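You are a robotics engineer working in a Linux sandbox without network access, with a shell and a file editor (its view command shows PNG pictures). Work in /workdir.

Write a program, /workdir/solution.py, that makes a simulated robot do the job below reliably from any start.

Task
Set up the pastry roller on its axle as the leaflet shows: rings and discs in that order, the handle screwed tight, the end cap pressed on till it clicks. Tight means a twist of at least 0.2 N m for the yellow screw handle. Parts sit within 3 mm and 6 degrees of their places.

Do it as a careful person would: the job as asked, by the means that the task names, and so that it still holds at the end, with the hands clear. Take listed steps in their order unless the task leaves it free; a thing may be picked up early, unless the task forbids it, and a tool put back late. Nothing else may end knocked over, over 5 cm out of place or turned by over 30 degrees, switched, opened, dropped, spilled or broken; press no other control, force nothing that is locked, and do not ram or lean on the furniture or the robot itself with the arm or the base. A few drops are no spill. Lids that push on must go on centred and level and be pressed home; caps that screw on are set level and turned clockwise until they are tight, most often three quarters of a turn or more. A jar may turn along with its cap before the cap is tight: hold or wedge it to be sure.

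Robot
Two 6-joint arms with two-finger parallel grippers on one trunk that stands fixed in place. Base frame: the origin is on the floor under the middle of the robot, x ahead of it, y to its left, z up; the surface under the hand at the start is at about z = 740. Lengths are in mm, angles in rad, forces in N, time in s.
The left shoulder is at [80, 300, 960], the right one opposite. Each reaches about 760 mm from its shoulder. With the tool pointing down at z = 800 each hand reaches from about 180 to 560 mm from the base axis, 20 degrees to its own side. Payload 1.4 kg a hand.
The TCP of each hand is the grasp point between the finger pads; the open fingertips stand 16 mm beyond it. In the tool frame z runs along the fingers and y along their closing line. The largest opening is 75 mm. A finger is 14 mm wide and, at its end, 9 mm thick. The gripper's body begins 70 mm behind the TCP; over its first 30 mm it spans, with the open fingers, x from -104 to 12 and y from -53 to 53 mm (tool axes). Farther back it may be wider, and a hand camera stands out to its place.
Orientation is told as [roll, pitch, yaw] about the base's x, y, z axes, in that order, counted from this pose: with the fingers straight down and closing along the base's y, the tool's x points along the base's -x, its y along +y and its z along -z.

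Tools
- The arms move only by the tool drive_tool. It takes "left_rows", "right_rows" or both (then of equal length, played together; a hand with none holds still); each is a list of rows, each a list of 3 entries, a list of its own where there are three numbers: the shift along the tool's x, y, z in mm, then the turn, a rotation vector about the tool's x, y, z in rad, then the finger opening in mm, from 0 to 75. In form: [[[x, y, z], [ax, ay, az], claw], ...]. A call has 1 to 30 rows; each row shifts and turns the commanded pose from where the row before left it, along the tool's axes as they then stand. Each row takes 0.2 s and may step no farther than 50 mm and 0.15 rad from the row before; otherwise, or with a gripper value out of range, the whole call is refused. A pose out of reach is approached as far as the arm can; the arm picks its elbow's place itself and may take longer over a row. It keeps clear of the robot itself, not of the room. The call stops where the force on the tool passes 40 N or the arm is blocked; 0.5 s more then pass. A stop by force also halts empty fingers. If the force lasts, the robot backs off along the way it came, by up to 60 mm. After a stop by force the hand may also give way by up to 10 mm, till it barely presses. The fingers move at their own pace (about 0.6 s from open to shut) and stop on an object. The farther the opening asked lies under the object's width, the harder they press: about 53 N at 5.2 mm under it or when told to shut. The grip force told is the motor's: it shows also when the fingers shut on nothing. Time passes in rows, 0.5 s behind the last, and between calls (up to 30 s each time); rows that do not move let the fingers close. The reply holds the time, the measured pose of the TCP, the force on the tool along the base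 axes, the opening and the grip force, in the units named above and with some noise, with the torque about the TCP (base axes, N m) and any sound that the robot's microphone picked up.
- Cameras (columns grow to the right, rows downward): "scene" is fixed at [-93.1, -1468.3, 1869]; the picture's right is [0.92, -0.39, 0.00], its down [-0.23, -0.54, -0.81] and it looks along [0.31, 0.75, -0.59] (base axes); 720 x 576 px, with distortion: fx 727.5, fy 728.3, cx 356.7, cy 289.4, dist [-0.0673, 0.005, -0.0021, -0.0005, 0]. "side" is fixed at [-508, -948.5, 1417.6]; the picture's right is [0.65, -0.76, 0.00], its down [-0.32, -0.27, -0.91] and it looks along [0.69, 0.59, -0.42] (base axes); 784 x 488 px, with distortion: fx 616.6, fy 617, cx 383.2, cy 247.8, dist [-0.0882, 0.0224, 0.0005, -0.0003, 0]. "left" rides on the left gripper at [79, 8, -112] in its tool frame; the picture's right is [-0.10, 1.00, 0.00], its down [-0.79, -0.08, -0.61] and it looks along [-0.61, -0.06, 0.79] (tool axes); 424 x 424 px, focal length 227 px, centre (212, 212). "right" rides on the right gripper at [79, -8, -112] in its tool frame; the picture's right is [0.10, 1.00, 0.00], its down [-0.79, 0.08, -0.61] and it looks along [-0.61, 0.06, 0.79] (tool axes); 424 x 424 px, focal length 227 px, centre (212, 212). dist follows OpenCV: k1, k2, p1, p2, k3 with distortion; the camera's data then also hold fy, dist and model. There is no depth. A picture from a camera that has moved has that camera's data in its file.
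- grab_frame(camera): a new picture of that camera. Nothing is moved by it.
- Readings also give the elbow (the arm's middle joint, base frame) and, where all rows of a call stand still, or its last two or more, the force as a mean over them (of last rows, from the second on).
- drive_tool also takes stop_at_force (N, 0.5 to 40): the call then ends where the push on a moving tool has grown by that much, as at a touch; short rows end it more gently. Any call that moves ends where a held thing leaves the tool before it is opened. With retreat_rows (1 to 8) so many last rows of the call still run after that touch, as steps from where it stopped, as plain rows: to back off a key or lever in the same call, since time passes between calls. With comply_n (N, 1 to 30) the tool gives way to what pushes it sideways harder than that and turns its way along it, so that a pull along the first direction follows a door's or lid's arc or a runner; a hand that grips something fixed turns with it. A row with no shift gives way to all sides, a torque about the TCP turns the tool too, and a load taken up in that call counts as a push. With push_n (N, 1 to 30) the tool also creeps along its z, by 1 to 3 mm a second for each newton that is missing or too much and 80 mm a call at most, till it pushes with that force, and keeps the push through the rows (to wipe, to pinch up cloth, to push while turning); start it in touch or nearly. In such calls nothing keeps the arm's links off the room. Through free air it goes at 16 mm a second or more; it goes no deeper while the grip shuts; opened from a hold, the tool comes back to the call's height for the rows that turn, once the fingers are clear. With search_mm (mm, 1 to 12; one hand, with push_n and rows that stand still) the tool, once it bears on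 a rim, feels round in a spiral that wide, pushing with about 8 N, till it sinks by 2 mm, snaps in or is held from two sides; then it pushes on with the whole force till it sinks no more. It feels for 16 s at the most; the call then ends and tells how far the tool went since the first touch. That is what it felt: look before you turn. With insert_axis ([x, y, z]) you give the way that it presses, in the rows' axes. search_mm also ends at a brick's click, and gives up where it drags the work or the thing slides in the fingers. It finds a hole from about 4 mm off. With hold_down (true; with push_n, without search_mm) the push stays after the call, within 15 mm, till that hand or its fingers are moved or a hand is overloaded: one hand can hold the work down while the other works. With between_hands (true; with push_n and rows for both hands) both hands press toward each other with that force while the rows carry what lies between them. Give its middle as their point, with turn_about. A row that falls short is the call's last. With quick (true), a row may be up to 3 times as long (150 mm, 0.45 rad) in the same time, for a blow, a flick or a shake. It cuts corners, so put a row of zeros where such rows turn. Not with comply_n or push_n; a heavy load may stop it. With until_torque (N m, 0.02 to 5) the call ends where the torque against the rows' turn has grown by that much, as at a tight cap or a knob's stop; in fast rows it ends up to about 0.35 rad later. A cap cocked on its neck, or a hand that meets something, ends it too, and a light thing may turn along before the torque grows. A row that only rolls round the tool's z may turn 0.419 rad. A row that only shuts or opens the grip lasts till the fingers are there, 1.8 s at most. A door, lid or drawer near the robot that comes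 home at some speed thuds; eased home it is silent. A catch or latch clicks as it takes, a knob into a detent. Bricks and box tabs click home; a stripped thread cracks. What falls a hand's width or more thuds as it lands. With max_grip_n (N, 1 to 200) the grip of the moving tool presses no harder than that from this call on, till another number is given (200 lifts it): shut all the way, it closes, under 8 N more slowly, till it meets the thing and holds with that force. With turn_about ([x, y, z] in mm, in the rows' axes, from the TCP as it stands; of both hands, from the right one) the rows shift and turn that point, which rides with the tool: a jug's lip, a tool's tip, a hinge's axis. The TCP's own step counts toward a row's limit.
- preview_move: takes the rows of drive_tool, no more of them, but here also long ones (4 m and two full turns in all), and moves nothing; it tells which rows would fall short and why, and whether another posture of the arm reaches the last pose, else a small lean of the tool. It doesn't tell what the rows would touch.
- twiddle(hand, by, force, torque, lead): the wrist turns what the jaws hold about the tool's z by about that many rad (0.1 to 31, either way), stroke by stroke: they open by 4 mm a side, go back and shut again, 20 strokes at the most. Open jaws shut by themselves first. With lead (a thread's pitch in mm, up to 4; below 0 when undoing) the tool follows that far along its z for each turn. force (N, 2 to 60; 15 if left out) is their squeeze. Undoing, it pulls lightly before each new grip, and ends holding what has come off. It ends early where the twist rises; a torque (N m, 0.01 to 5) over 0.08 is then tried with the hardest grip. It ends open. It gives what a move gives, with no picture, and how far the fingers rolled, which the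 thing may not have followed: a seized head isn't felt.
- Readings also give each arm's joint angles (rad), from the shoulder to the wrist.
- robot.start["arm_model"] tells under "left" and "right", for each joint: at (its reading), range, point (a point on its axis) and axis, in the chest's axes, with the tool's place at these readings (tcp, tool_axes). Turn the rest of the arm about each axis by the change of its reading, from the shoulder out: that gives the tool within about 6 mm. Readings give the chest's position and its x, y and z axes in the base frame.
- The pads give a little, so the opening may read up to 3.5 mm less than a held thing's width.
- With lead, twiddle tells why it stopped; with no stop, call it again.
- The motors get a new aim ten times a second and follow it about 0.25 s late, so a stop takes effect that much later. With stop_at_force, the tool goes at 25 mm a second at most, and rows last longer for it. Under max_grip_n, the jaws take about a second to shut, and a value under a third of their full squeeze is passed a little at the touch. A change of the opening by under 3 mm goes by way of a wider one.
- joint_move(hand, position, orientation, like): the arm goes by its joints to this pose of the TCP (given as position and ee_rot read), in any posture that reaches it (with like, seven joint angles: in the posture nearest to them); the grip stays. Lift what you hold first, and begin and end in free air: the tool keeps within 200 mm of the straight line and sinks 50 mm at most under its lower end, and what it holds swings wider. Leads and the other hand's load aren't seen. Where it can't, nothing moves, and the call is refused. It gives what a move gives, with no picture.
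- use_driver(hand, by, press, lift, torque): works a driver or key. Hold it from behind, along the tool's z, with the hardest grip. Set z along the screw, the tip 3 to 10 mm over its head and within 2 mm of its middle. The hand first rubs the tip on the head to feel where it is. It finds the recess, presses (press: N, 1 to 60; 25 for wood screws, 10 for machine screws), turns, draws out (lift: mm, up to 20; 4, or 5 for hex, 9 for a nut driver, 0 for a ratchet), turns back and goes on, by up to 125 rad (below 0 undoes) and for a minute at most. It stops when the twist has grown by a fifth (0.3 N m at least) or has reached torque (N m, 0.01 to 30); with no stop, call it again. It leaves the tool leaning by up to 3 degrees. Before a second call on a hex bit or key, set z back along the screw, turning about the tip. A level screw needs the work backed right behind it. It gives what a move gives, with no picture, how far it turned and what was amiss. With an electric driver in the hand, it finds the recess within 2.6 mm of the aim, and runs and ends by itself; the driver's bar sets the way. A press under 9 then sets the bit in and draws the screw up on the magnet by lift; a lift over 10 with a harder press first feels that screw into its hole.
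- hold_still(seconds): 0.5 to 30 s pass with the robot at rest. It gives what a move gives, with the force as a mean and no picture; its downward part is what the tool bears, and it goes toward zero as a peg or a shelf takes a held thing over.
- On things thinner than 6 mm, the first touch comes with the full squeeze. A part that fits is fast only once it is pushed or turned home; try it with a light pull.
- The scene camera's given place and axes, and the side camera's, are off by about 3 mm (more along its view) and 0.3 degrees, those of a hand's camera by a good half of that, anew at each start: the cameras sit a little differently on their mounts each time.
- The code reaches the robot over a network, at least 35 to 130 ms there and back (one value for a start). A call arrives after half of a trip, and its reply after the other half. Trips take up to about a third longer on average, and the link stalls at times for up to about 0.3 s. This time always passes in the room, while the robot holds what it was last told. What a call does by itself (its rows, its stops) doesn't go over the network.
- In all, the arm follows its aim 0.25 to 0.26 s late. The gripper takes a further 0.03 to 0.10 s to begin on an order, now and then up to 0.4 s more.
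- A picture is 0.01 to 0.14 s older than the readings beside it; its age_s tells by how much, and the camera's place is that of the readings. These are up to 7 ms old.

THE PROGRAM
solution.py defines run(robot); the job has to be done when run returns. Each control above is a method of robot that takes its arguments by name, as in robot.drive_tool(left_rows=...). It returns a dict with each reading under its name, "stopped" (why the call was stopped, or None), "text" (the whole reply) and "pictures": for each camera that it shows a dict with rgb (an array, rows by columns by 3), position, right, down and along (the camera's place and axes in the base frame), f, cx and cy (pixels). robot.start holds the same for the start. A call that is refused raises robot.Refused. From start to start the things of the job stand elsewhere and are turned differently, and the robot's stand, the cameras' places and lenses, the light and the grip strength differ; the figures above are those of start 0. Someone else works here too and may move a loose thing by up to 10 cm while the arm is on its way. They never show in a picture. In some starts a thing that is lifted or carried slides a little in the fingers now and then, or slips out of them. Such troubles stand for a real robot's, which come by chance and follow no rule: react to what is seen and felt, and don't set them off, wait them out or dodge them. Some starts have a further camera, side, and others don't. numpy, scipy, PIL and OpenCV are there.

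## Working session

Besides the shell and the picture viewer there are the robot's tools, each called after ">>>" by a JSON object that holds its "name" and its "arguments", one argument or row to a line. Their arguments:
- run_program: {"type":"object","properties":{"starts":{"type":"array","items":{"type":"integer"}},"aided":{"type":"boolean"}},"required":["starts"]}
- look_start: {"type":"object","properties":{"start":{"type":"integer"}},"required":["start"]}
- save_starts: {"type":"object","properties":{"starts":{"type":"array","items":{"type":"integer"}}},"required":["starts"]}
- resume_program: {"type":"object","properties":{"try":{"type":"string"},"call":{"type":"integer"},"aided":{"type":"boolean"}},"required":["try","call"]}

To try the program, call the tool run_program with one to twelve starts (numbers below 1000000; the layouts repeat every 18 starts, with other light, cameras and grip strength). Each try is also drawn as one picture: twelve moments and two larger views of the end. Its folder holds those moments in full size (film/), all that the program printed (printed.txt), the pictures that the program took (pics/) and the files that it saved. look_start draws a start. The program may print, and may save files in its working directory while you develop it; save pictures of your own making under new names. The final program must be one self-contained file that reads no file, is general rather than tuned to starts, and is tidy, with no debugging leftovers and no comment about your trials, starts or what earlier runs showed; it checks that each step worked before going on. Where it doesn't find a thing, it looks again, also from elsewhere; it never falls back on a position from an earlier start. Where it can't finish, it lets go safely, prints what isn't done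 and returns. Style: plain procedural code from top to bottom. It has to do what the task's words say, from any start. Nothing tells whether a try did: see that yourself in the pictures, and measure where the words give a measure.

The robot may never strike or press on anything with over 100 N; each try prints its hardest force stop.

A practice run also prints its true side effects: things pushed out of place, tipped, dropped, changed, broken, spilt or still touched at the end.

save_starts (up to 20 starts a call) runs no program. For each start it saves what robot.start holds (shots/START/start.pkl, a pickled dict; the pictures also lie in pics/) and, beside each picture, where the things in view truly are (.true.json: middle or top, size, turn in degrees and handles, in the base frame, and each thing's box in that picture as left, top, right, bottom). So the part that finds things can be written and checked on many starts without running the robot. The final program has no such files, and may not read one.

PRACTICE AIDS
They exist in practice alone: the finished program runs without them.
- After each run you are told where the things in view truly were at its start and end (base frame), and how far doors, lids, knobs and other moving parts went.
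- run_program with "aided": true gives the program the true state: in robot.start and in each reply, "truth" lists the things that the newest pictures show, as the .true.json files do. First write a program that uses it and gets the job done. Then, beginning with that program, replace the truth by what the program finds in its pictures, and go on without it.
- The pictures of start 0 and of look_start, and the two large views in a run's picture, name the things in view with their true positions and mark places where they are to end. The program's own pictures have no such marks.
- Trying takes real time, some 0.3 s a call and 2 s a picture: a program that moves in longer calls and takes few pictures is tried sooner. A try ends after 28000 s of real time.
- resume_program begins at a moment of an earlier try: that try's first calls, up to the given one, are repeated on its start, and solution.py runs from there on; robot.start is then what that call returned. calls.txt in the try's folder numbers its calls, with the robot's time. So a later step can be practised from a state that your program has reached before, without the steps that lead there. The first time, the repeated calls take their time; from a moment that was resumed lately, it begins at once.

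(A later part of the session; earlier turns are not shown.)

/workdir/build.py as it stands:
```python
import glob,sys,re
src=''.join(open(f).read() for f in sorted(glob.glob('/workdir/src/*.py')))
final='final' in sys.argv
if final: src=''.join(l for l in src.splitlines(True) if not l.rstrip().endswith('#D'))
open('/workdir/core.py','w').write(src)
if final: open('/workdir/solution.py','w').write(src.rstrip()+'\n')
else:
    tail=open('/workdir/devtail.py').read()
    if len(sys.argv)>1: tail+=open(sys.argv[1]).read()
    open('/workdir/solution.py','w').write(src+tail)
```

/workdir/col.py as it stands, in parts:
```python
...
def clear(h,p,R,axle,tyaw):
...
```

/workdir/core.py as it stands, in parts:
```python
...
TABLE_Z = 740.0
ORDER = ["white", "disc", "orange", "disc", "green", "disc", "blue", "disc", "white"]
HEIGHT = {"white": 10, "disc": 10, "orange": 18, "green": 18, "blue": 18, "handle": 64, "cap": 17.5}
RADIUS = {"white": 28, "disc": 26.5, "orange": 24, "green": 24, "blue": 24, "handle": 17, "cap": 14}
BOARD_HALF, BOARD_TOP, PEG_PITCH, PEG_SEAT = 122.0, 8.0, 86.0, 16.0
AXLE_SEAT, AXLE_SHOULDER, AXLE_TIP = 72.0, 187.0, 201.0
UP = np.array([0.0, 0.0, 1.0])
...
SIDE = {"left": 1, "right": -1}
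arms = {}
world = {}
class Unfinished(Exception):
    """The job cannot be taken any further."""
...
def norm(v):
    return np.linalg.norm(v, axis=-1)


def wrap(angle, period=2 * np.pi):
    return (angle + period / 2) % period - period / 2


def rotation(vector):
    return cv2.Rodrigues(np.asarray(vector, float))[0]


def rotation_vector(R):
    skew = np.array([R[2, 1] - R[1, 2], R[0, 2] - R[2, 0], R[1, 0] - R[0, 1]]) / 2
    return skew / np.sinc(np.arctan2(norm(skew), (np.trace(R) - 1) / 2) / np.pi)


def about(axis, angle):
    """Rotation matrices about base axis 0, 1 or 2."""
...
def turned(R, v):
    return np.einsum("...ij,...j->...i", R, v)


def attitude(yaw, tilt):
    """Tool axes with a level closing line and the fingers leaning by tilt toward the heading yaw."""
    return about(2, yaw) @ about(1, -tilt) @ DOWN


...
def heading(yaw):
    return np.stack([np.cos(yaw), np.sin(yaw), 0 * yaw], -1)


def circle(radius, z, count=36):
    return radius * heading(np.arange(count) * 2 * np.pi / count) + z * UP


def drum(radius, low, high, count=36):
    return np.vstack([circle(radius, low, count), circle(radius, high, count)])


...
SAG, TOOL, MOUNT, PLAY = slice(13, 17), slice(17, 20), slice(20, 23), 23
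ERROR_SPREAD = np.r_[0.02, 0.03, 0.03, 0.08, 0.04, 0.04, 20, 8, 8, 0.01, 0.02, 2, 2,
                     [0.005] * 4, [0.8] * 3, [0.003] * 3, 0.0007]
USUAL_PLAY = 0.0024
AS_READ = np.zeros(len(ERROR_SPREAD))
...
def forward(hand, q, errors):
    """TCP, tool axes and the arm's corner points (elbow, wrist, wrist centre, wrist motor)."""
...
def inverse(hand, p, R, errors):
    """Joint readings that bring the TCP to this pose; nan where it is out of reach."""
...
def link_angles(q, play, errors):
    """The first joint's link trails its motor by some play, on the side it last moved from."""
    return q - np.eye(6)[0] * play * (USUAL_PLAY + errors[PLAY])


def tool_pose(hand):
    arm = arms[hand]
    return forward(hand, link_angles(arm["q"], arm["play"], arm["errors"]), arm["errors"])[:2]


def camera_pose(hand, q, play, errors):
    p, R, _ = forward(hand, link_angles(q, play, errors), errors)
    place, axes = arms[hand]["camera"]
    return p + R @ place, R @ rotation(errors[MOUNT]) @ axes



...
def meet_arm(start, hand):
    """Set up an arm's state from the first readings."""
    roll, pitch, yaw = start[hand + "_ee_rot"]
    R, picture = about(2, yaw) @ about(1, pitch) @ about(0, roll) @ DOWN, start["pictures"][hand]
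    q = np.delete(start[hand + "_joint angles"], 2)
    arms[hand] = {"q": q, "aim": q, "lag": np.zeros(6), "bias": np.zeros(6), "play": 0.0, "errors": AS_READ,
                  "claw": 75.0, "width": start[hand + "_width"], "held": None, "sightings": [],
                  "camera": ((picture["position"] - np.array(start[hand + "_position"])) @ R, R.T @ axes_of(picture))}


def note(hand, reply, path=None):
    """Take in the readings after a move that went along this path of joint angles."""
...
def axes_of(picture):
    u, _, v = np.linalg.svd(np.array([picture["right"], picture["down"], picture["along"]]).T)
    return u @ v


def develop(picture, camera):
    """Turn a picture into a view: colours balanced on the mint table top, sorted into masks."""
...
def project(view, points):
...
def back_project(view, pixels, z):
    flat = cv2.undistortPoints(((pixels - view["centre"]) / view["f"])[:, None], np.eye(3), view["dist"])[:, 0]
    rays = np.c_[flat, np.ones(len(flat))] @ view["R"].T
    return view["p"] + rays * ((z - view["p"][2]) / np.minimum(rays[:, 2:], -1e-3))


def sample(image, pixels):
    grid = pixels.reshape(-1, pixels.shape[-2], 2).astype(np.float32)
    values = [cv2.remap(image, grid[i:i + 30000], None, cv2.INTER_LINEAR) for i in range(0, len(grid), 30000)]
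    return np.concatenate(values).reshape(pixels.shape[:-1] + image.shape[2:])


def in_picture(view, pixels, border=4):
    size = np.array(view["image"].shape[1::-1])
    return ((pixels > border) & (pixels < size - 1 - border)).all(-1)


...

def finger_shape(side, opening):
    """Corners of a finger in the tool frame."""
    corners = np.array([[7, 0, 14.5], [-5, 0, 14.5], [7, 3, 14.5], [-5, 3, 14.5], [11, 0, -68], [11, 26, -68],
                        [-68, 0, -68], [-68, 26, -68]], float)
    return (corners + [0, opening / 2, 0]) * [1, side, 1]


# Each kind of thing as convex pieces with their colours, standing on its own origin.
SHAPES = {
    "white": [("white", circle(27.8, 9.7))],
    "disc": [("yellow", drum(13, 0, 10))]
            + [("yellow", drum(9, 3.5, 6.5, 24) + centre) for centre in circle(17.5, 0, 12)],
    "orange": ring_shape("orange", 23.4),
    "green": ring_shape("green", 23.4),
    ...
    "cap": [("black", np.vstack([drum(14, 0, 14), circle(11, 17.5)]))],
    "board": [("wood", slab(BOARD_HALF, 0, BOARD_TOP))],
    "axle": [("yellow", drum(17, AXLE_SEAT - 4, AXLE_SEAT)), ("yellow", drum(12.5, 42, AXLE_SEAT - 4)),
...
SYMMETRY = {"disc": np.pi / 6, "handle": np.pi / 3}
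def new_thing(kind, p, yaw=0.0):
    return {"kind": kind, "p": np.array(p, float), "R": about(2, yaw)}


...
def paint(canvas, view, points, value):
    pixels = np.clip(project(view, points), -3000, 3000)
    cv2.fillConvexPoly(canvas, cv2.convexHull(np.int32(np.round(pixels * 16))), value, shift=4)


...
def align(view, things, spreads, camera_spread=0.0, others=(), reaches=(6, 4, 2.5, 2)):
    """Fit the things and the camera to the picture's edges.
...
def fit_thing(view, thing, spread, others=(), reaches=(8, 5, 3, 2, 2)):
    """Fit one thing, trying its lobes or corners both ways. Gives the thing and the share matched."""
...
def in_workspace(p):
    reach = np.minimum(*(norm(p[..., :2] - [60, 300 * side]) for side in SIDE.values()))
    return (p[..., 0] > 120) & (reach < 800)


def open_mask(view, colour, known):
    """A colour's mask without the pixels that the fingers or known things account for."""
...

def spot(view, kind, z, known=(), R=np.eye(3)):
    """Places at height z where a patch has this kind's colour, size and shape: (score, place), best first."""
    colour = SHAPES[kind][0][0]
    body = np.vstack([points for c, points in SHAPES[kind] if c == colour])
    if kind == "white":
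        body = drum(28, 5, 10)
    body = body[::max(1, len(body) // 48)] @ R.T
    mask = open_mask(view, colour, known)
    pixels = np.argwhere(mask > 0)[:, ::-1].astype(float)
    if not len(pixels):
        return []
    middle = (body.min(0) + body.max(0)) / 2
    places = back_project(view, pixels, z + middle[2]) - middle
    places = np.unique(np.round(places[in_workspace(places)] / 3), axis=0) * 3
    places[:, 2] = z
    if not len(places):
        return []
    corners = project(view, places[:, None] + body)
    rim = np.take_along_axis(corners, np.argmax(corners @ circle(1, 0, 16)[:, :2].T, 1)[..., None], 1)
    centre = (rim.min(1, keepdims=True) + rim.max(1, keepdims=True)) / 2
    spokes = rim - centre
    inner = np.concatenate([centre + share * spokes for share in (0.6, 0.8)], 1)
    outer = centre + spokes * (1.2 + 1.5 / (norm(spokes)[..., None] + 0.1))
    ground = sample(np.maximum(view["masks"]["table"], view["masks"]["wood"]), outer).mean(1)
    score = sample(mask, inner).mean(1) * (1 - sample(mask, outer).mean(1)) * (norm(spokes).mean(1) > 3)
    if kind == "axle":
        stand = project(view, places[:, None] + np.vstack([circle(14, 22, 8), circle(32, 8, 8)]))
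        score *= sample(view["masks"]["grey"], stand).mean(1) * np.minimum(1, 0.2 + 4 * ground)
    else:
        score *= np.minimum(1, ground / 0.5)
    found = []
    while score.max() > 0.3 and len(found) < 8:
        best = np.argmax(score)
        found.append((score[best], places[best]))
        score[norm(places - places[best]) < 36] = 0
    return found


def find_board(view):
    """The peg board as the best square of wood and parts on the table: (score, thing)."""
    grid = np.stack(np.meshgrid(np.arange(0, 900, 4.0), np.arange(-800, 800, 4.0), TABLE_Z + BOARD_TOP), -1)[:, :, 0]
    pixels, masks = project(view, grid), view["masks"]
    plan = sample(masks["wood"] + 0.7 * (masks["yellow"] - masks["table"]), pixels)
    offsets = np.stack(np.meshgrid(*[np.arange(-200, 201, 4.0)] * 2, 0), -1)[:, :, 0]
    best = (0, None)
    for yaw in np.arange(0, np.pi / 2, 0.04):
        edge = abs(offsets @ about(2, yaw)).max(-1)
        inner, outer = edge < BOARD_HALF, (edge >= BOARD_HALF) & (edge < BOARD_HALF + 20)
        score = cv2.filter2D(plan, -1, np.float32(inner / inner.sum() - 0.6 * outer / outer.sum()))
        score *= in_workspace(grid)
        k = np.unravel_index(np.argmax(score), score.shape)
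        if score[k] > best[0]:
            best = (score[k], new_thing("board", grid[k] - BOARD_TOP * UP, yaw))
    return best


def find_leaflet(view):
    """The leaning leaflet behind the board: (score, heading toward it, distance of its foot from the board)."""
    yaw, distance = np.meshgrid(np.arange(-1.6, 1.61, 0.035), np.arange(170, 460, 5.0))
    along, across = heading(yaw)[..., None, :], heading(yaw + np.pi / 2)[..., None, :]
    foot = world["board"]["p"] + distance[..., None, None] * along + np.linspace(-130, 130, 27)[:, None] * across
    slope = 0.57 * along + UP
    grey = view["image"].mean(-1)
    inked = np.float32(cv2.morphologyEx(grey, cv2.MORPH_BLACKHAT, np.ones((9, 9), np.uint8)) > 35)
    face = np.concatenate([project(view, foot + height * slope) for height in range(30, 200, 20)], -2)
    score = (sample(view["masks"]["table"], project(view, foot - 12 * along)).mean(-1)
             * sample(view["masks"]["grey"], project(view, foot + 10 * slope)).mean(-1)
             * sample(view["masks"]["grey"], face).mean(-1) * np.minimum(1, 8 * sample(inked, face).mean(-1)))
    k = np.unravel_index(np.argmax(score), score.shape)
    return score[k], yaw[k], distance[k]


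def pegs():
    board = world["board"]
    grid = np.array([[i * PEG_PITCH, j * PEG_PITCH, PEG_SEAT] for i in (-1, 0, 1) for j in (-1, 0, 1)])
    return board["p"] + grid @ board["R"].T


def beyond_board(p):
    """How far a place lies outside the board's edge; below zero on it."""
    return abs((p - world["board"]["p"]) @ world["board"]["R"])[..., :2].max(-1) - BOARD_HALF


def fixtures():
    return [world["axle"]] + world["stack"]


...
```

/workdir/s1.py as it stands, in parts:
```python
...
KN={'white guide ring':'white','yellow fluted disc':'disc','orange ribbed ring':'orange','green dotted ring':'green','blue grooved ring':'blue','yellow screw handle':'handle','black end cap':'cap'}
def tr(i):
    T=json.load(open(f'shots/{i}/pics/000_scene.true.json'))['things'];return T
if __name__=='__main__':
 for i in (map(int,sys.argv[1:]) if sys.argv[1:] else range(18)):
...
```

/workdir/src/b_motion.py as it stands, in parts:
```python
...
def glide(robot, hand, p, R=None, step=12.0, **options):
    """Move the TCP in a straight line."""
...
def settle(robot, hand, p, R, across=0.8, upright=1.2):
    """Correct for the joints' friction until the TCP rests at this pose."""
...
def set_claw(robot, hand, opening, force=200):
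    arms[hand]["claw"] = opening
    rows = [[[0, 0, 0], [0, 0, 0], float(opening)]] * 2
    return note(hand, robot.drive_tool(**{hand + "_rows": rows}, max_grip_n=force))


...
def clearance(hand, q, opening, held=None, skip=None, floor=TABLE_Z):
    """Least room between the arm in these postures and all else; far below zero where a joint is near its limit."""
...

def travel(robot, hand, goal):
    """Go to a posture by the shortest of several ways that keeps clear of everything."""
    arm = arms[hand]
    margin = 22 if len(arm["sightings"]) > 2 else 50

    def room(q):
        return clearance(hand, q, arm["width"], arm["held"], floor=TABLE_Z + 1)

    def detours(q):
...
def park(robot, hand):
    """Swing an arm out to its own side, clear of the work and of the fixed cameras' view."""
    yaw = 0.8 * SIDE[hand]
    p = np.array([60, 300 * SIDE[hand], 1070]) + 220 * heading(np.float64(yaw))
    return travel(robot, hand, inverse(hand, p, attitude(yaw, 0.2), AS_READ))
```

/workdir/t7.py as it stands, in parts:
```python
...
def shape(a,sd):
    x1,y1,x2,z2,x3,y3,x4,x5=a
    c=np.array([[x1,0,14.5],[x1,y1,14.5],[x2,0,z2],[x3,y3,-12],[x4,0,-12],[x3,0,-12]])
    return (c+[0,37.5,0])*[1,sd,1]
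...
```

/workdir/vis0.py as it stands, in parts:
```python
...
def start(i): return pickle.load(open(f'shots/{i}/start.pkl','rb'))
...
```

```bash
cd /workdir; python3 - <<'E'
s=open('src/a_geometry.py').read()
s=s.replace('''    return p + R @ place, R @ rotation(errors[MOUNT]) @ axes
''','''    R = R @ rotation(errors[MOUNT])
    return p + R @ place, R @ axes
''')
s=s.replace('''def rotation_vector(R):
    skew = np.array([R[2, 1] - R[1, 2], R[0, 2] - R[2, 0], R[1, 0] - R[0, 1]]) / 2
    return skew / np.sinc(np.arctan2(norm(skew), (np.trace(R) - 1) / 2) / np.pi)
''','''def rotation_vector(R):
    skew = (R[..., [2, 0, 1], [1, 2, 0]] - R[..., [1, 2, 0], [2, 0, 1]]) / 2
    angle = np.arctan2(norm(skew), (np.trace(R, axis1=-2, axis2=-1) - 1) / 2)
    return skew / np.sinc(angle / np.pi)[..., None]
''')
s=s.replace('''    return q - np.eye(6)[0] * play * (USUAL_PLAY + errors[PLAY])''','''    return q - np.multiply.outer(play, np.eye(6)[0]) * (USUAL_PLAY + errors[PLAY])''')
open('src/a_geometry.py','w').write(s)
s=open('src/b_motion.py').read()
s=s.replace('''    arms[hand] = {"q": q, "aim": q, "lag": np.zeros(6), "bias": np.zeros(6), "play": 0.0, "errors": AS_READ,
                  "claw": 75.0, "width": start[hand + "_width"], "held": None, "sightings": [],
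                  "camera": ((picture["position"] - np.array(start[hand + "_position"])) @ R, R.T @ axes_of(picture))}
''','''    mount = (picture["position"] - np.array(start[hand + "_position"])) @ R, R.T @ axes_of(picture)
    arms[hand] = {"q": q, "aim": q, "lag": np.zeros(6), "bias": np.zeros(6), "play": 0.0, "errors": AS_READ,
                  "claw": 75.0, "width": start[hand + "_width"], "held": None, "sightings": [],
                  "told": mount, "camera": mount}
''')
open('src/b_motion.py','w').write(s)
s=open('src/c_vision.py').read()
a=s.index('def finger_shape');b=s.index('# Each kind of thing')
s=s[:a]+'''FINGERTIP = np.array([[6.5, 0, 14.5], [6.5, 2.5, 14.5], [-5, 0, 15.4], [7.1, 0, -12], [7.1, 6.7, -12], [-26.7, 0, -12]])
FINGER = np.vstack([FINGERTIP, [[x, y, -66] for x in (-68, 12) for y in (0, 34)]])
PALM = np.array([[x, y, z] for x in (-104, 14) for y in (-72, 72) for z in (-100, -64)], float)


def finger_pair(finger, opening):
    return [(finger + [0, opening / 2, 0]) * [1, side, 1] for side in (-1, 1)]


'''+s[b:]
s=s.replace('''    "board": [("wood"''','''    "fingertips": [("black", tip) for tip in finger_pair(FINGERTIP, 75)],
    "board": [("wood"''')
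open('src/c_vision.py','w').write(s)

s=open('src/d_survey.py').read()
s=s.replace('''    return (p[..., 0] > 120) & (reach < 800)
''','''    inside = (p[..., 0] > 120) & (reach < 800)
    return inside & (before_leaflet(p) > 0) if "leaflet" in world else inside


def before_leaflet(p):
    """How far a point lies in front of the plane in which the leaflet leans."""
    foot, toward = world["leaflet"]
    return 0.87 * ((foot - p) @ toward + 0.57 * (p[..., 2] - TABLE_Z))
''')
a=s.index('def spot');b=s.index('def find_board')
s=s[:a]+'''def spot(view, kind, z, known=(), R=np.eye(3)):
    """Places at height z where a patch has this kind's colour, size and shape: (score, place), best first."""
    colour = SHAPES[kind][0][0]
    body = np.vstack([points for c, points in SHAPES[kind] if c == colour])
    body = body[::max(1, len(body) // 40)] @ R.T
    middle = (body.min(0) + body.max(0)) / 2
    mask, ground = open_mask(view, colour, known), np.maximum(view["masks"]["table"], view["masks"]["wood"])
    pixels = np.argwhere(mask > 0)[:, ::-1].astype(float)
    if not len(pixels):
        return []
    cells = np.round((back_project(view, pixels, z + middle[2]) - middle) / 3) @ [1, 1j, 0]
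    places = np.unique(cells)
    places = np.c_[3 * places.real, 3 * places.imag, np.full(len(places), z)]
    places = places[in_workspace(places)]
    if len(places):
        places = places[sample(ground, project(view, places[:, None] + middle + circle(42, 0, 10))).mean(1) > 0.15]
    if not len(places):
        return []
    corners = project(view, places[:, None] + body)
    rim = np.take_along_axis(corners, np.argmax(corners @ circle(1, 0, 16)[:, :2].T, 1)[..., None], 1)
    centre = (rim.min(1, keepdims=True) + rim.max(1, keepdims=True)) / 2
    spokes = rim - centre
    inner = np.concatenate([centre + share * spokes for share in (0.6, 0.8)], 1)
    outer = centre + spokes * (1.2 + 1.5 / (norm(spokes)[..., None] + 0.1))
    score = sample(mask, inner).mean(1) * (1 - sample(mask, outer).mean(1)) * (norm(spokes).mean(1) > 3)
    if kind == "axle":
        score *= sample(view["masks"]["grey"], project(view, places[:, None] + circle(30, 10, 12))).mean(1)
    else:
        score *= np.minimum(1, sample(ground, outer).mean(1) / 0.5)
    found = []
    while score.max() > 0.3 and len(found) < 8:
        best = np.argmax(score)
        found.append((score[best], places[best]))
        score[norm(places - places[best]) < 36] = 0
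    return found


'''+s[b:]
s=s.replace('''    """The leaning leaflet behind the board: (score, heading toward it, distance of its foot from the board)."""''','''    """The leaning leaflet behind the board: (score, (a point of its foot, the heading toward it))."""''')
s=s.replace('''    return score[k], yaw[k], distance[k]''','''    return score[k], (world["board"]["p"] + distance[k] * heading(yaw[k]), heading(yaw[k]))''')
a=s.index('def fixtures')
s=s[:a]+'''def ground_at(p):
    return TABLE_Z + BOARD_TOP * (beyond_board(p) < 0)


def fixtures():
    return ([world["axle"]] if "axle" in world else []) + world["stack"]


def rests_level(kind, p):
    """Whether a part at this place has a peg's seat, the board or the table under it."""
    if p[2] == TABLE_Z + PEG_SEAT:
        return kind in ORDER and norm(pegs() - p).min() < 6
    return p[2] == ground_at(p) and (p[2] > TABLE_Z or beyond_board(p) > RADIUS[kind] - 5)


def examine(view, guess, others):
    """Fit a part to a view: level on what lies under it or, where that fits worse, leaning."""
    kind = guess["kind"]
    free, share = fit_thing(view, guess, [8, 8, 5, 0.15, 0.15, 0.12], others)
    fits = [{**free, "score": share - 0.07, "level": False}]
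    for z in (TABLE_Z, TABLE_Z + BOARD_TOP, TABLE_Z + PEG_SEAT):
        half = HEIGHT[kind] / 2
        p = back_project(view, project(view, free["p"] + half * free["R"][:, 2])[None], z + half)[0]
        p[2] = z
        if rests_level(kind, p):
            level = new_thing(kind, p, np.arctan2(free["R"][1, 0], free["R"][0, 0]))
            _, (level,), (share,), _ = align(view, [level], [[4, 4, 0, 0, 0, 0.1]], 0.0, others, (3, 2, 2))
            fits.append({**level, "score": share, "level": True})
    return max(fits, key=lambda fit: fit["score"])


def candidates(view, kinds):
    """Rough places where a view shows something like a part of these kinds, best first."""
    found = [{**new_thing(kind, p), "score": score}
             for kind in kinds for score, p in spot(view, kind, TABLE_Z + BOARD_TOP, fixtures())]
    return sorted(found, key=lambda thing: -thing["score"])


def in_plain_sight(view, thing):
    """Whether a view shows nearly all of a thing's outline, large enough to judge it."""
    points = thing["p"] + drum(RADIUS[thing["kind"]], 0, HEIGHT[thing["kind"]], 8) @ thing["R"].T
    if norm(thing["p"] - view["p"]) > 2.2 * view["f"][0] or not in_picture(view, project(view, points)).all():
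        return False
    hidden = np.zeros(view["image"].shape[:2], np.uint8)
    for front in view["in_front"]:
        paint(hidden, view, front, 255)
    return sample(hidden, project(view, points)).mean() < 20


def update_parts(view):
    """Bring the list of loose parts in line with a hand camera's view."""
    kinds = [kind for kind in HEIGHT if kind in world["wanted"]]
    seen = []
    for guess in candidates(view, kinds):
        if in_plain_sight(view, guess):
            part = examine(view, guess, fixtures())
            if part["score"] > 0.55:
                seen.append({**part, "score": part["score"] - norm(part["p"] - view["p"]) / 2000})
    older = [{**part, "score": part["score"] - 0.25 * in_plain_sight(view, part)} for part in world["parts"]]
    kept = []
    for part in sorted(seen + older, key=lambda part: -part["score"]):
        room = sum(other["kind"] == part["kind"] for other in kept) < world["wanted"].count(part["kind"])
        if room and part["score"] > 0.2 and all(norm((other["p"] - part["p"])[:2]) > 25 for other in kept):
            kept.append(part)
    world["parts"] = kept

'''
open('src/d_survey.py','w').write(s)
E
cat > src/e_looking.py <<'E'

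# ---------------------------------------------------------------- looking with the hands

def place_camera(hand, view):
    """Put a hand's view where the arm model has it, with the hand and its load in the foreground."""
    arm = arms[hand]
    view["p"], view["R"] = camera_pose(hand, view["q"], view["play"], arm["errors"])
    p, R, _ = forward(hand, link_angles(view["q"], view["play"], arm["errors"]), arm["errors"])
    near = finger_pair(FINGER, arm["width"]) + [PALM]
    if arm["held"]:
        held = arm["held"]
        near.append(held["p"] + drum(RADIUS[held["kind"]] + 1, -1, HEIGHT[held["kind"]] + 1) @ held["R"].T)
    view["in_front"] = [p + points @ R.T for points in near]
    return view


def photograph(robot, hand):
    view = develop(robot.grab_frame(camera=hand)["pictures"][hand], hand)
    place, axes = arms[hand]["told"]
    R = view["R"] @ axes.T
    view.update(q=inverse(hand, view["p"] - R @ place, R, AS_READ), play=arms[hand]["play"])
    return place_camera(hand, view)


def from_the_tool(hand, view):
    """The same view in the tool's own frame."""
    return {**view, "p": arms[hand]["camera"][0], "R": arms[hand]["camera"][1], "in_front": []}


def find_fingertips(hand, views):
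    """Correct the camera's place on the hand by where it sees the open fingertips."""
    tips = [new_thing("fingertips", [0, 0, 0])]
    fits = [align(from_the_tool(hand, view), tips, [0.0], [2, 2, 2, 0, 0, 0], (), (8, 5, 3, 2)) for view in views]
    best = max(fits, key=lambda fit: fit[2][0])[0]
    arms[hand]["camera"] = best["p"], best["R"]


def turn_onto_board(view):
    """Turn a roughly placed camera until the board lies where the picture shows it."""
    board, steps = world["board"], np.linspace(-1, 1, 9)
    square = np.array([[x, y, 0] for x in steps for y in steps])
    rim = square[abs(square).max(1) == 1]
    inner, outer = 108 * square + BOARD_TOP * UP, np.vstack([140 * rim, 160 * rim])
    wood = cv2.blur(view["masks"]["wood"] + view["masks"]["yellow"] - view["masks"]["table"], (5, 5))
    nods, rolls = np.arange(-0.22, 0.23, 0.02), np.arange(-0.15, 0.16, 0.05)
    turns = np.array([rotation(view["R"] @ [a, b, c]) for a in nods for b in nods for c in rolls])
    inner, outer = (sample(wood, project(view, (board["p"] + points @ board["R"].T - view["p"]) @ turns + view["p"]))
                    for points in (inner, outer))
    return {**view, "R": turns[np.argmax(inner.mean(1) - 0.7 * outer.mean(1))] @ view["R"]}


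def refit_arm(hand):
    """Fit the arm's errors, and the axle's place, to all camera poses that its pictures have shown."""
    arm = arms[hand]
    q, play, p, R, axle, weights = map(np.array, zip(*arm["sightings"]))
    anchor = world["axle"]["p"][:2] if "axle" in world else np.zeros(2)

    def misfit(x):
        model_p, model_R = camera_pose(hand, q, play, x[2:] * ERROR_SPREAD)
        miss = np.c_[model_p - p, rotation_vector(model_R @ np.swapaxes(R, 1, 2)), anchor + 10 * x[:2] - axle]
        return np.r_[turned(weights, miss).ravel(), x]

    x = least_squares(misfit, np.r_[0, 0, arm["errors"] / ERROR_SPREAD], loss="soft_l1", f_scale=2, max_nfev=12).x
    say("  refit", len(q), misfit(x)[8 * len(q) - 8:8 * len(q)], "rms %.2f" % misfit(x)[:-26].std())  #D
    arm["errors"] = x[2:] * ERROR_SPREAD
    if "axle" in world:
        world["axle"] = {**world["axle"], "p": np.r_[anchor + 10 * x[:2], TABLE_Z]}


def take_bearing(hand, view):
    """Measure the camera's pose on the board, the pegs' parts and the axle, and learn the arm's errors from it."""
    count = len(arms[hand]["sightings"])
    if count < 3:
        guess = align(turn_onto_board(view), [world["board"]], [0.0], [20] * 3 + [0.08] * 3, (), (16, 12, 8, 6, 4))[0]
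        spread, reaches = [15] * 3 + [0.05] * 3, (4, 3, 2, 2)
    else:
        guess, spread, reaches = view, [5] * 3 + [0.02] * 3, (8, 5, 3, 2, 2) if count < 7 else (4, 3, 2)
    things, spreads, others = [world["board"]], [0.0], list(world["stack"])
    if "axle" in world:
        things.append(world["axle"])
        spreads.append([6, 6, 0, 0, 0, 0])
    for part in world["parts"]:
        peg = pegs()[np.argmin(norm(pegs() - part["p"]))]
        if part["level"] and norm(peg - part["p"]) < 4 and part["kind"] in ("disc", "white") and not world["relayed"]:
            things.append({**part, "p": peg})
            spreads.append([0.2, 0.2, 0, 0, 0, 0.03])
        else:
            others.append(part)
    seen, fitted, shares, covariance = align(guess, things, spreads, spread, others, reaches)
    say("  bearing", hand, seen["p"] - view["p"], rotation_vector(seen["R"] @ view["R"].T) * 57.3, shares)  #D
    if shares[0] < 0.4 and (count < 3 or shares.max() < 0.6):
        return False
    chosen = np.r_[0:6, 12, 13] if "axle" in world else np.r_[0:8]
    noise = covariance[np.ix_(chosen, chosen)] * 2 + np.diag([0.35] * 3 + [0.0015] * 3 + [0.2] * 2) ** 2
    weights = np.linalg.inv(np.linalg.cholesky(noise))
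    axle = fitted[1]["p"][:2] if "axle" in world else np.zeros(2)
    weights[6:] *= "axle" in world and shares[1] > 0.3
    arms[hand]["sightings"].append((view["q"], view["play"], seen["p"], seen["R"], axle, weights))
    refit_arm(hand)
    place_camera(hand, view)
    return True


def find_axle(views):
    """The axle as the yellow collar and rod that fit best in several views at once."""
    best = (0.3, None)
    for view in views:
        for _, p in spot(view, "axle", TABLE_Z)[:3]:
            axle, shares = new_thing("axle", p), []
            for other, spread in zip([view] + views, [8] + [2] * len(views)):
                _, (axle,), (share,), _ = align(other, [axle], [[spread, spread, 0, 0, 0, 0]])
                shares.append(share)
            score = np.mean(sorted(shares[1:])[-3:])
            say("  axle?", axle["p"], np.array(shares))  #D
            if score > best[0]:
                best = (score, axle)
    return best[1]

E
cat > src/a_zdev.py <<'E'
np.set_printoptions(suppress=True, linewidth=220, precision=2)  #D
SAY = [None]  #D
def say(*a):  #D
    if SAY[0]: print(*a, file=SAY[0], flush=True)  #D
E
python3 build.py; cat > t8.py <<'E'
from core import *
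import core,pickle,sys,time,json
from s1 import KN,tr
def load(st):
    L=pickle.load(open(f'runs/004_start{st}/log.pkl','rb'));world.clear();world.update(parts=[],stack=[],wanted=ORDER+['handle','cap'],relayed=False)
    for h in SIDE: meet_arm(L[0],h)
    v=develop(L[0]['pictures']['scene'],'scene');world['board']=find_board(v)[1];world['leaflet']=find_leaflet(v)[1]
    return L
class Rob:
    def grab_frame(s,camera): return s.d
def views(L,h):
    r=Rob()
    for d in L[1:]:
        if d['tag']=='go': note(h,d)
        elif h in d['pictures']: r.d=d;yield photograph(r,h)
def report(st):
    T=tr(st);c=np.array([T[i]['centre'][:2] for i in(0,1,3,5,7,8)]);P=pegs()[:,:2];m=P[np.argmin(norm(P[:,None]-c),0)]
    a=np.angle(((c-c.mean(0))@[1,1j]*np.conj((m-m.mean(0))@[1,1j])).sum());G=lambda p:np.r_[about(2,a)[:2,:2]@(p[:2]-m.mean(0))+c.mean(0),p[2]]
    for p in world['parts']+[world['axle']]:
        k=p['kind'];C=G(p['p']+p['R'][:,2]*HEIGHT.get(k,208)/2)
        e=min((C-x['centre'] for x in T if KN.get(x['name'],x['name'][-4:])==k),key=norm,default=0)
        print(k,e,round(p.get('score',0),2),p.get('level'),end=' | ')
    print()
if __name__=='__main__':
  st,h=int(sys.argv[1]),sys.argv[2];L=load(st);SAY[0]=sys.stdout if '-v' in sys.argv else None;V=[];t=time.time()
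  for i,v in enumerate(views(L,h)):
    V.append(v)
    if i==0: find_fingertips(h,V);print(arms[h]['camera'][0]-arms[h]['told'][0])
    take_bearing(h,v)
    if i==3:
        for w in V: place_camera(h,w)
        world['axle']=find_axle(V);print(time.time()-t)
        for w in V: update_parts(w)
        report(st);print(time.time()-t)
    if i>3: update_parts(v)
    if i==11: break
  report(st);print(time.time()-t,arms[h]['errors']/ERROR_SPREAD)
E
python3 t8.py 0 right -v
```

```text
[-0.6  1.7  1.4]
  bearing right [-1.4 -4.   0.4] [-0.7 -7.1  1.7] [0.8]
  refit 1 [ 0.2  0.2  0.   0.   0.  -0.   0.   0. ] rms 0.08
  bearing right [-2.9 -2.2  4.4] [ 0.2 -0.4 -0.2] [0.7]
  refit 2 [ 0.3  0.9 -0.7 -0.1  0.1  0.5  0.   0. ] rms 0.36
  bearing right [-6.7 -2.5  2.8] [ 0.4 -0.5 -0.2] [0.6]
  refit 3 [ 2.1  0.6  0.1 -0.1  0.2 -0.1  0.   0. ] rms 0.60
  bearing right [-1.8  1.2  0.6] [ 0.1 -0.4  0.1] [0.8]
  refit 4 [ 0.7 -0.5  0.1 -1.1  1.7 -1.1  0.   0. ] rms 0.74
  axle? [ 421.9 -325.1  740. ] [0.3 0.2 0.1 0.1 0.1]
  axle? [ 389.2 -440.   740. ] [0.9 0.  0.  0.9 0.9]
  axle? [ 389.2 -440.   740. ] [0.9 0.  0.  0.9 0.9]
1.095552682876587
disc [ 0.4 -1.6  0. ] 0.78 True | white [10.9  8.1 -8. ] 0.77 True | handle [ 6.8 -3.   0. ] 0.77 True | orange [ 0.5 -3.9  0. ] 0.76 True | disc [-0.8 -1.   0. ] 0.76 True | green [0.2 3.9 0. ] 0.75 True | white [-2.1 -2.2  0. ] 0.75 True | disc [-2.2 -0.3  0. ] 0.74 True | disc [ 0.7  3.3 -8. ] 0.69 True | cap [-280.8  327.2    4.3] 0.21 False | axle [-0.2 -3.6  0. ] 0 None | 
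5.354546785354614
  bearing right [ 4.7 -3.7 -0.2] [ 0.3  0.7 -0. ] [0.9 0.  0.  1.  0.  0.7]
  refit 5 [-1.2  0.7 -0.1  0.6 -0.2  0.7  0.   0. ] rms 0.82
  bearing right [-0.5 -3.3  1. ] [0.1 0.6 0.3] [0.  0.3 0.9 1.  0.9 0. ]
  refit 6 [ 0.3  1.1 -0.2  0.9 -1.4 -0.1 -0.   0. ] rms 0.91
  bearing right [-2.3 -0.2  1. ] [-0.1 -0.4  0. ] [0.9 0.9 1.  0.6 1.  0.7]
  refit 7 [ 1.3  0.2 -0.8  0.4  1.1 -0.3  0.2 -0. ] rms 0.90
  bearing right [ 0.1  4.9 -2.1] [-0.4 -0.1  0.1] [0.8 0.9 1.  0.8 1.  0. ]
  refit 8 [ 0.7 -1.8  1.   0.5 -0.4 -1.9 -1.  -0. ] rms 0.97
  bearing right [ 1.6 -2.1 -0.6] [-0.4  0.2  0.2] [0.8 0.  0.9 1.  0.9 0.9]
  refit 9 [-1.3  1.6  0.3  2.7 -0.2  0.   0.   0. ] rms 1.07
  bearing right [-0.9  0.7 -0.4] [-0.6 -0.1  0.2] [0.8 0.  1.  1.  1.  0.9]
  refit 10 [ 0.5 -0.6  0.3  2.4  0.2 -0.6  0.   0. ] rms 1.09
  bearing right [ 4.5 -1.6  0.2] [0.3 0.8 0.1] [0. 0. 0. 1. 0. 0. 1.]
  refit 11 [-3.1  0.9 -0.1  0.1 -0.5  0.9  0.   0. ] rms 1.12
  bearing right [ 0.9  1.3 -1.4] [-0.  -0.2  0.1] [0.8 0.  0.8 0.9 1.  1.  0. ]
  refit 12 [-0.3 -0.6  2.  -0.6  1.5 -0.1  0.   0. ] rms 1.14
disc [-1.7 -0.6  0. ] 0.83 True | white [-0.8 -0.6  0. ] 0.79 True | white [ 2.5 -3.3 -8. ] 0.79 True | disc [-0.2 -1.1  0. ] 0.78 True | green [-0.5  0.5  0. ] 0.77 True | disc [-0.2  0.7  0. ] 0.76 True | cap [-0.7 -2.5 -0.2] 0.74 True | orange [-1.7  1.3  0. ] 0.71 True | disc [ 0.9  4.7 -8. ] 0.68 True | handle [ 2.4 -1.9  0. ] 0.65 True | axle [ 0.7 -2.6  0. ] 0 None | 
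15.09801983833313 [-1.  -0.2  0.1 -1.3 -0.2 -1.4 -1.3  0.1 -0.1 -0.  -0.2  1.1  1.1  1.1 -0.6 -0.6  0.   1.1 -0.3 -0.3 -0.6 -0.3 -0.  -1.1]
```

```bash
cd /workdir; python3 - <<'E'
s=open('src/d_survey.py').read()
s=s.replace('''    if p[2] == TABLE_Z + PEG_SEAT:
        return kind in ORDER and norm(pegs() - p).min() < 6
    return p[2] == ground_at(p) and (p[2] > TABLE_Z or beyond_board(p) > RADIUS[kind] - 5)
''','''    from_peg = norm((pegs() - p)[:, :2]).min()
    if p[2] == TABLE_Z + PEG_SEAT:
        return kind in ORDER and from_peg < 9
    return p[2] == ground_at(p) and (from_peg - 12 if p[2] > TABLE_Z else beyond_board(p)) > RADIUS[kind] - 5
''')
open('src/d_survey.py','w').write(s)
E
cat >> src/e_looking.py <<'E'

def outward(hand, p):
    """The heading from an arm's shoulder to a place."""
    return np.arctan2(p[1] - 300 * SIDE[hand], p[0] - 60)


def viewpoints(hand, target, near, far, count=900):
    """Free postures from which the hand's camera has the target in the upper half of its picture."""
    arm, draw = arms[hand], np.random.default_rng(len(arms[hand]["sightings"])).uniform
    R = attitude(outward(hand, target) + draw(-1, 1, count), draw(-0.15, 0.75, count))
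    rays = np.c_[draw(-0.3, 0.3, count), draw(-0.5, -0.15, count), np.ones(count)]
    rays *= (draw(near, far, count) / norm(rays))[:, None]
    q = inverse(hand, target - turned(R, arm["camera"][0] + rays @ arm["camera"][1].T), R, arm["errors"])
    return q[clearance(hand, q, 75, floor=TABLE_Z + 40) > usual_margin(hand) + 4]


def look_at(robot, hand, target, near, far, unlike=()):
    """Take a picture of a place from a posture that is near at hand, or else unlike the given ones."""
    options = viewpoints(hand, target, near, far)
    merit = -norm(options - arms[hand]["q"])
    if len(unlike):
        merit = 0.2 * merit + norm((options[:, None] - np.array(unlike)) * [2, 1.5, 1.5, 1, 1, 0.7]).min(1)
    for goal in options[np.argsort(-merit)[:4]]:
        if travel(robot, hand, goal):
            view = photograph(robot, hand)
            if len(arms[hand]["sightings"]) == 0:
                find_fingertips(hand, [view])
            take_bearing(hand, view)
            return view
    return None


def calibrate(robot, hand):
    """Learn where the hand truly is from pictures of the board and the axle, and find the parts on the way."""
    arm, views = arms[hand], []

    def look(target, near, far):
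        view = look_at(robot, hand, target, near, far, [view["q"] for view in views])
        views.extend([view] if view else [])

    for attempt in range(24):
        if len(arm["sightings"]) >= 4:
            for view in views:
                place_camera(hand, view)
            axle = world.get("axle") or find_axle(views)
            if axle:
                world["axle"] = axle
                break
        aside = 170 * heading(np.float64(2.4 * attempt)) * (len(arm["sightings"]) >= 4)
        look(world["board"]["p"] + aside, 330, 560)
    else:
        raise Unfinished(f"the {hand} hand's camera does not find the board and the axle")
    find_fingertips(hand, views)
    refit_arm(hand)
    for view in views:
        update_parts(place_camera(hand, view))
    for _ in range(4):
        look(world["board"]["p"], 190, 300)
        look((world["axle"]["p"] + 0.4 * world["board"]["p"]) / 1.4 + 30 * UP, 240, 380)
        for view in views[-2:]:
            update_parts(place_camera(hand, view))

E
python3 - <<'E'
s=open('/workdir/src/b_motion.py').read()
s=s.replace('''def travel(robot, hand, goal):''','''def usual_margin(hand):
    return 22 if len(arms[hand]["sightings"]) > 2 else 50


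def travel(robot, hand, goal):''')
s=s.replace('''    arm = arms[hand]
    margin = 22 if len(arm["sightings"]) > 2 else 50
''','''    arm, margin = arms[hand], usual_margin(hand)
''')
open('/workdir/src/b_motion.py','w').write(s)
E
cat > src/f_handling.py <<'E'

# ---------------------------------------------------------------- picking up

PAD = np.array([0.0, 0.0, 8.0])
GRIP_HEIGHT = {"white": 5, "disc": 5, "orange": 9, "green": 9, "blue": 9, "handle": 36, "cap": 8}
GRIP_WIDTH = {"white": 56, "disc": 52, "orange": 48, "green": 48, "blue": 48, "handle": 24, "cap": 28}
TILTS = np.radians([0, 10, 20, 25, 30, 35, 40, 45, 50])


def swing_to(axis, start=UP):
    """The least rotation that takes the start direction to this axis."""
    cross = np.cross(start, axis)
    return rotation(cross / np.sinc(np.arctan2(norm(cross), start @ axis) / np.pi))


def open_for(kind):
    return min(75, GRIP_WIDTH[kind] + 20)


def grasp_pose(part, yaw, tilt):
    """The tool pose that takes a part across its axis, with the fingertips just clear of the ground."""
    axis = part["R"][:, 2]
    R = swing_to(axis) @ attitude(yaw, tilt)
    tips = (np.array([[x, y, 16] for x in (-6, 7) for y in (-0.5, 0.5)]) * [1, GRIP_WIDTH[part["kind"]] + 6, 1] - PAD)
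    tips = part["p"] + tips @ np.swapaxes(R, -1, -2)
    height = np.maximum(GRIP_HEIGHT[part["kind"]], (ground_at(tips) + 1.5 - tips[..., 2]).max(-1) / axis[2])
    return part["p"] + height[..., None] * axis - R @ PAD, R


def in_tool(part, p, R):
    return {"kind": part["kind"], "p": (part["p"] - p) @ R, "R": R.T @ part["R"]}


def in_base(hand):
    (p, R), held = tool_pose(hand), arms[hand]["held"]
    return {"kind": held["kind"], "p": p + R @ held["p"], "R": R @ held["R"]}


def carry_pose(held, place, yaw):
    """The tool pose, heading along yaw, that has the held part upright at this place."""
    level = attitude(0.0, np.arctan2(-held["R"][0, 2], -held["R"][2, 2]))
    R = about(2, yaw) @ swing_to(UP, level @ held["R"][:, 2]) @ level
    return place - R @ held["p"], R


def seat_of(kind):
    """Where the next part of the roller belongs."""
    return world["axle"]["p"] + (AXLE_SEAT + sum(HEIGHT[part["kind"]] for part in world["stack"])) * UP


def entry_of(kind):
    """Where a part's underside first meets what it goes onto."""
    return seat_of(kind) if kind == "cap" else world["axle"]["p"] + AXLE_TIP * UP


def best_carry(hand, held, places, skip=None):
    """The heading from which the held part is best brought to all these places: (merit, yaw)."""
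    turns = np.radians(np.arange(-80, 81, 10))
    yaws, room = outward(hand, places[0]) + turns, 15
    for place in places:
        q = inverse(hand, *carry_pose(held, place, yaws), arms[hand]["errors"])
        room = np.minimum(room, clearance(hand, q, GRIP_WIDTH[held["kind"]] + 8, None, skip))
    merit = np.where(room > 0, 0.5 * room - 4 * turns ** 2, -99)
    return merit.max(), yaws[np.argmax(merit)]


def grasp_options(hand, part):
    """Ways for a hand to take a part, best first: (merit, yaw, tilt)."""
    kind, ahead = part["kind"], outward(hand, part["p"])
    own = swing_to(part["R"][:, 2]).T @ part["R"]
    step = SYMMETRY.get(kind, np.pi / 12)
    first = wrap(np.arctan2(own[1, 0], own[0, 0]) + (kind == "disc") * step / 2 - ahead, step) * (kind in SYMMETRY)
    turns = first + step * np.arange(-7, 8)
    turn, tilt = (grid.ravel() for grid in np.meshgrid(turns[abs(turns) < 1.8], TILTS))
    p, R = grasp_pose(part, ahead + turn, tilt)
    room = np.min([clearance(hand, inverse(hand, p + up * UP, R, arms[hand]["errors"]), open_for(kind), None, part)
                   for up in (0, 20, 45)], 0)
    bite = (HEIGHT[kind] - 3.5 * (kind == "disc") - (p + R @ PAD - part["p"]) @ part["R"][:, 2]
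            + 8 * np.cos(tilt) + 7 * np.sin(tilt))
    merit = np.minimum(room, 10) - 3 * turn ** 2 + np.minimum(bite, 9) - 12 * abs(tilt - 0.55)
    return sorted(zip(merit[room > 1], (ahead + turn)[room > 1], tilt[room > 1]), reverse=True)


def plan_direct(hand, part):
    """The best grasp with which this hand can also put the part on the axle: (merit, yaw, tilt) or None."""
    kind, plans = part["kind"], {}
    for merit, yaw, tilt in grasp_options(hand, part):
        if tilt not in plans:
            held = in_tool(part, *grasp_pose(part, yaw, tilt))
            reach = best_carry(hand, held, [entry_of(kind) + 22 * UP, entry_of(kind) - 14 * UP * (kind != "cap")])[0]
            plans[tilt] = (merit + reach, yaw, tilt)
    return max((plan for plan in plans.values() if plan[0] > -50), default=None)

E
cat > devtail.py <<'E'


import pickle as _pk, time as _time, traceback as _tb
_LOG=[]
class _Logged:
    def __init__(s,r): s.r=r;s.Refused=r.Refused;s.start=r.start;s.n=0
    def __getattr__(s,name):
        def call(**kw):
            r=getattr(s.r,name)(**kw);s.n+=1
            if name=='grab_frame':
                c=kw['camera'];say(' [%d] picture'%s.n,c)
                _LOG.append(dict(n=s.n,cam=c,picture=dict(r['pictures'][c]),truth=r.get('truth'),state=_pk.dumps((arms,world))))
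            elif r.get('stopped') or 'ound' in r['text'] or 'heard' in r['text']: say(' [%d] STOP/SOUND'%s.n,r['stopped'],[l for l in r['text'].split('\n') if ':' not in l[:22] or 'ound' in l])
            s.last=r
            return r
        return call
def _wrap(body):
    def run(robot):
        SAY[0]=open('say.txt','w');t=_time.time();r=_Logged(robot)
        try: body(r)
        except Exception: say(_tb.format_exc());print(_tb.format_exc()[-400:])
        finally:
            _pk.dump(dict(log=_LOG,truth=robot.start.get('truth'),state=(arms,world)),open('log.pkl','wb'));say('calls',r.n,'real',_time.time()-t,'cpu',_time.process_time())
    return run
def _save(name,robot): _pk.dump((arms,world),open('/workdir/v/%s.pkl'%name,'wb'));say('SAVED',name,'at call',robot.n)
def _load(name):
    a,w=_pk.load(open('/workdir/v/%s.pkl'%name,'rb'));arms.clear();arms.update(a);world.clear();world.update(w)
def _begin(robot):
    world.update(parts=[],stack=[],wanted=ORDER+['handle','cap'],relayed=False)
    for h in SIDE: meet_arm(robot.start,h)
    v=develop(robot.start['pictures']['scene'],'scene');world['board']=find_board(v)[1];world['leaflet']=find_leaflet(v)[1]
    park(robot,'left');calibrate(robot,'right')
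    for p in world['parts']: say(p['kind'],p['p'],p['score'],p['level'])
if 'run' in globals(): run=_wrap(run)
E
cat > x1.py <<'E'
@_wrap
def run(robot):
    _begin(robot);h='right';arm=arms[h];_save('s0cal',robot)
    for kind in ORDER[:3]:
        part=next(p for p in world['parts'] if p['kind']==kind)
        _,yaw,tilt=plan_direct(h,part);say('plan',kind,yaw,tilt)
        p,R=grasp_pose(part,yaw,tilt);arm['claw']=open_for(kind)
        travel(robot,h,inverse(h,p+55*UP,R,arm['errors']))
        for up in(55,22):
            if up<55: glide(robot,h,p+up*UP,R)
            v=photograph(robot,h);take_bearing(h,v);new=examine(v,part,fixtures());say('seen',new['p'],new['score'],new['level']);part.update(new)
            p,R=grasp_pose(part,yaw,tilt)
        settle(robot,h,p+12*UP,R);glide(robot,h,p,R,step=6);settle(robot,h,p,R);photograph(robot,h)
        r=set_claw(robot,h,0);say('grip',arm['width'],r[h+'_gripper_force'],tool_pose(h)[0]-p,arm['force'])
        arm['held']=in_tool(part,*tool_pose(h));world['parts']=[x for x in world['parts'] if x is not part];photograph(robot,h)
        glide(robot,h,p+40*UP,R);photograph(robot,h)
        E=entry_of(kind);yaw=best_carry(h,arm['held'],[E+22*UP,E-14*UP])[1]
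        travel(robot,h,inverse(h,*carry_pose(arm['held'],E+22*UP,yaw),arm['errors']))
        v=photograph(robot,h);take_bearing(h,v)
        f,sh=fit_thing(from_the_tool(h,v),arm['held'],[1.5,.7,1.5,.01,.05,.01]);say('held',arm['held']['p'],f['p'],f['R'][:,2],arm['held']['R'][:,2],sh,arm['width'])
        E=entry_of(kind);p,R=carry_pose(arm['held'],E,yaw)
        settle(robot,h,p+5*UP,R);photograph(robot,h)
        for d in(-4,-10,-18,-26,-34):
            glide(robot,h,p+d*UP,R,step=4,free=False);say('down',d,tool_pose(h)[0]-p,arm['force'],arm['torque'],arm['width'])
            if d in(-10,-34): photograph(robot,h)
        if tool_pose(h)[0][2]-p[2]<-26:
            glide(robot,h,p-66*UP,R,step=8,free=False);say('down',tool_pose(h)[0]-p,arm['force']);photograph(robot,h)
        set_claw(robot,h,75);arm['held']=None;world['stack'].append(new_thing(kind,seat_of(kind)))
        p,R=tool_pose(h);glide(robot,h,p-60*R[:,2],R);photograph(robot,h)
E
python3 build.py x1.py
```

```text
(no output)
```

>>> {"name": "run_program", "arguments": {
  "starts": [0],
  "aided": true
}}

```text
start 0: the program ran to its end; ended at 194 s after 128 calls; force stops 0; side effects: roller guide on the floor; picture: runs/006_start0/film.png
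truly, at the start (base frame, mm): white guide ring middle [401.0, -313.0, 761.0], turned -94.0 degrees; yellow fluted disc middle [328.0, -135.0, 761.0], turned -94.0 degrees; orange ribbed ring middle [521.0, -450.0, 749.0], turned -167.0 degrees; yellow fluted disc middle [407.0, -227.0, 761.0], turned -94.0 degrees; green dotted ring middle [475.0, -41.0, 749.0], turned 1.0 degrees; yellow fluted disc middle [487.0, -320.0, 761.0], turned -94.0 degrees; blue grooved ring middle [320.0, -406.0, 749.0], turned 18.0 degrees; yellow fluted disc middle [322.0, -221.0, 761.0], turned -94.0 degrees; white guide ring middle [500.0, -148.0, 761.0], turned -94.0 degrees; yellow screw handle middle [624.0, -367.0, 772.0], turned 151.0 degrees; black end cap middle [489.0, -537.0, 749.0], turned -15.0 degrees; roller axle middle [388.0, -432.0, 844.0], turned -90.0 degrees; clear gift box middle [383.0, 278.0, 758.0], turned -90.0 degrees; yellow pineapple cookie middle [326.0, 126.0, 757.0], turned -90.0 degrees; brown cocoa cookie middle [392.0, 126.0, 757.0], turned -90.0 degrees; red divider strip middle [517.0, 373.0, 760.0], turned -90.0 degrees
truly, at the end (base frame, mm): white guide ring middle [401.0, -313.0, 761.0], turned -94.0 degrees; yellow fluted disc middle [469.0, -442.0, 745.0], turned -85.0 degrees; orange ribbed ring middle [388.0, -432.0, 823.0], turned -129.0 degrees; yellow fluted disc middle [407.0, -227.0, 761.0], turned -94.0 degrees; green dotted ring middle [475.0, -41.0, 749.0], turned 1.0 degrees; yellow fluted disc middle [486.0, -320.0, 761.0], turned -94.0 degrees; blue grooved ring middle [320.0, -406.0, 749.0], turned 18.0 degrees; yellow fluted disc middle [322.0, -221.0, 761.0], turned -94.0 degrees; white guide ring middle [331.0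, -960.0, 5.0], turned 52.0 degrees; yellow screw handle middle [624.0, -367.0, 772.0], turned 151.0 degrees; black end cap middle [489.0, -537.0, 749.0], turned -15.0 degrees; roller axle middle [388.0, -432.0, 844.0], turned -90.0 degrees; clear gift box middle [383.0, 278.0, 758.0], turned -90.0 degrees; wooden peg board middle [407.0, -227.0, 751.0], turned -94.0 degrees; yellow pineapple cookie middle [326.0, 126.0, 757.0], turned -90.0 degrees; brown cocoa cookie middle [392.0, 126.0, 757.0], turned -90.0 degrees
```

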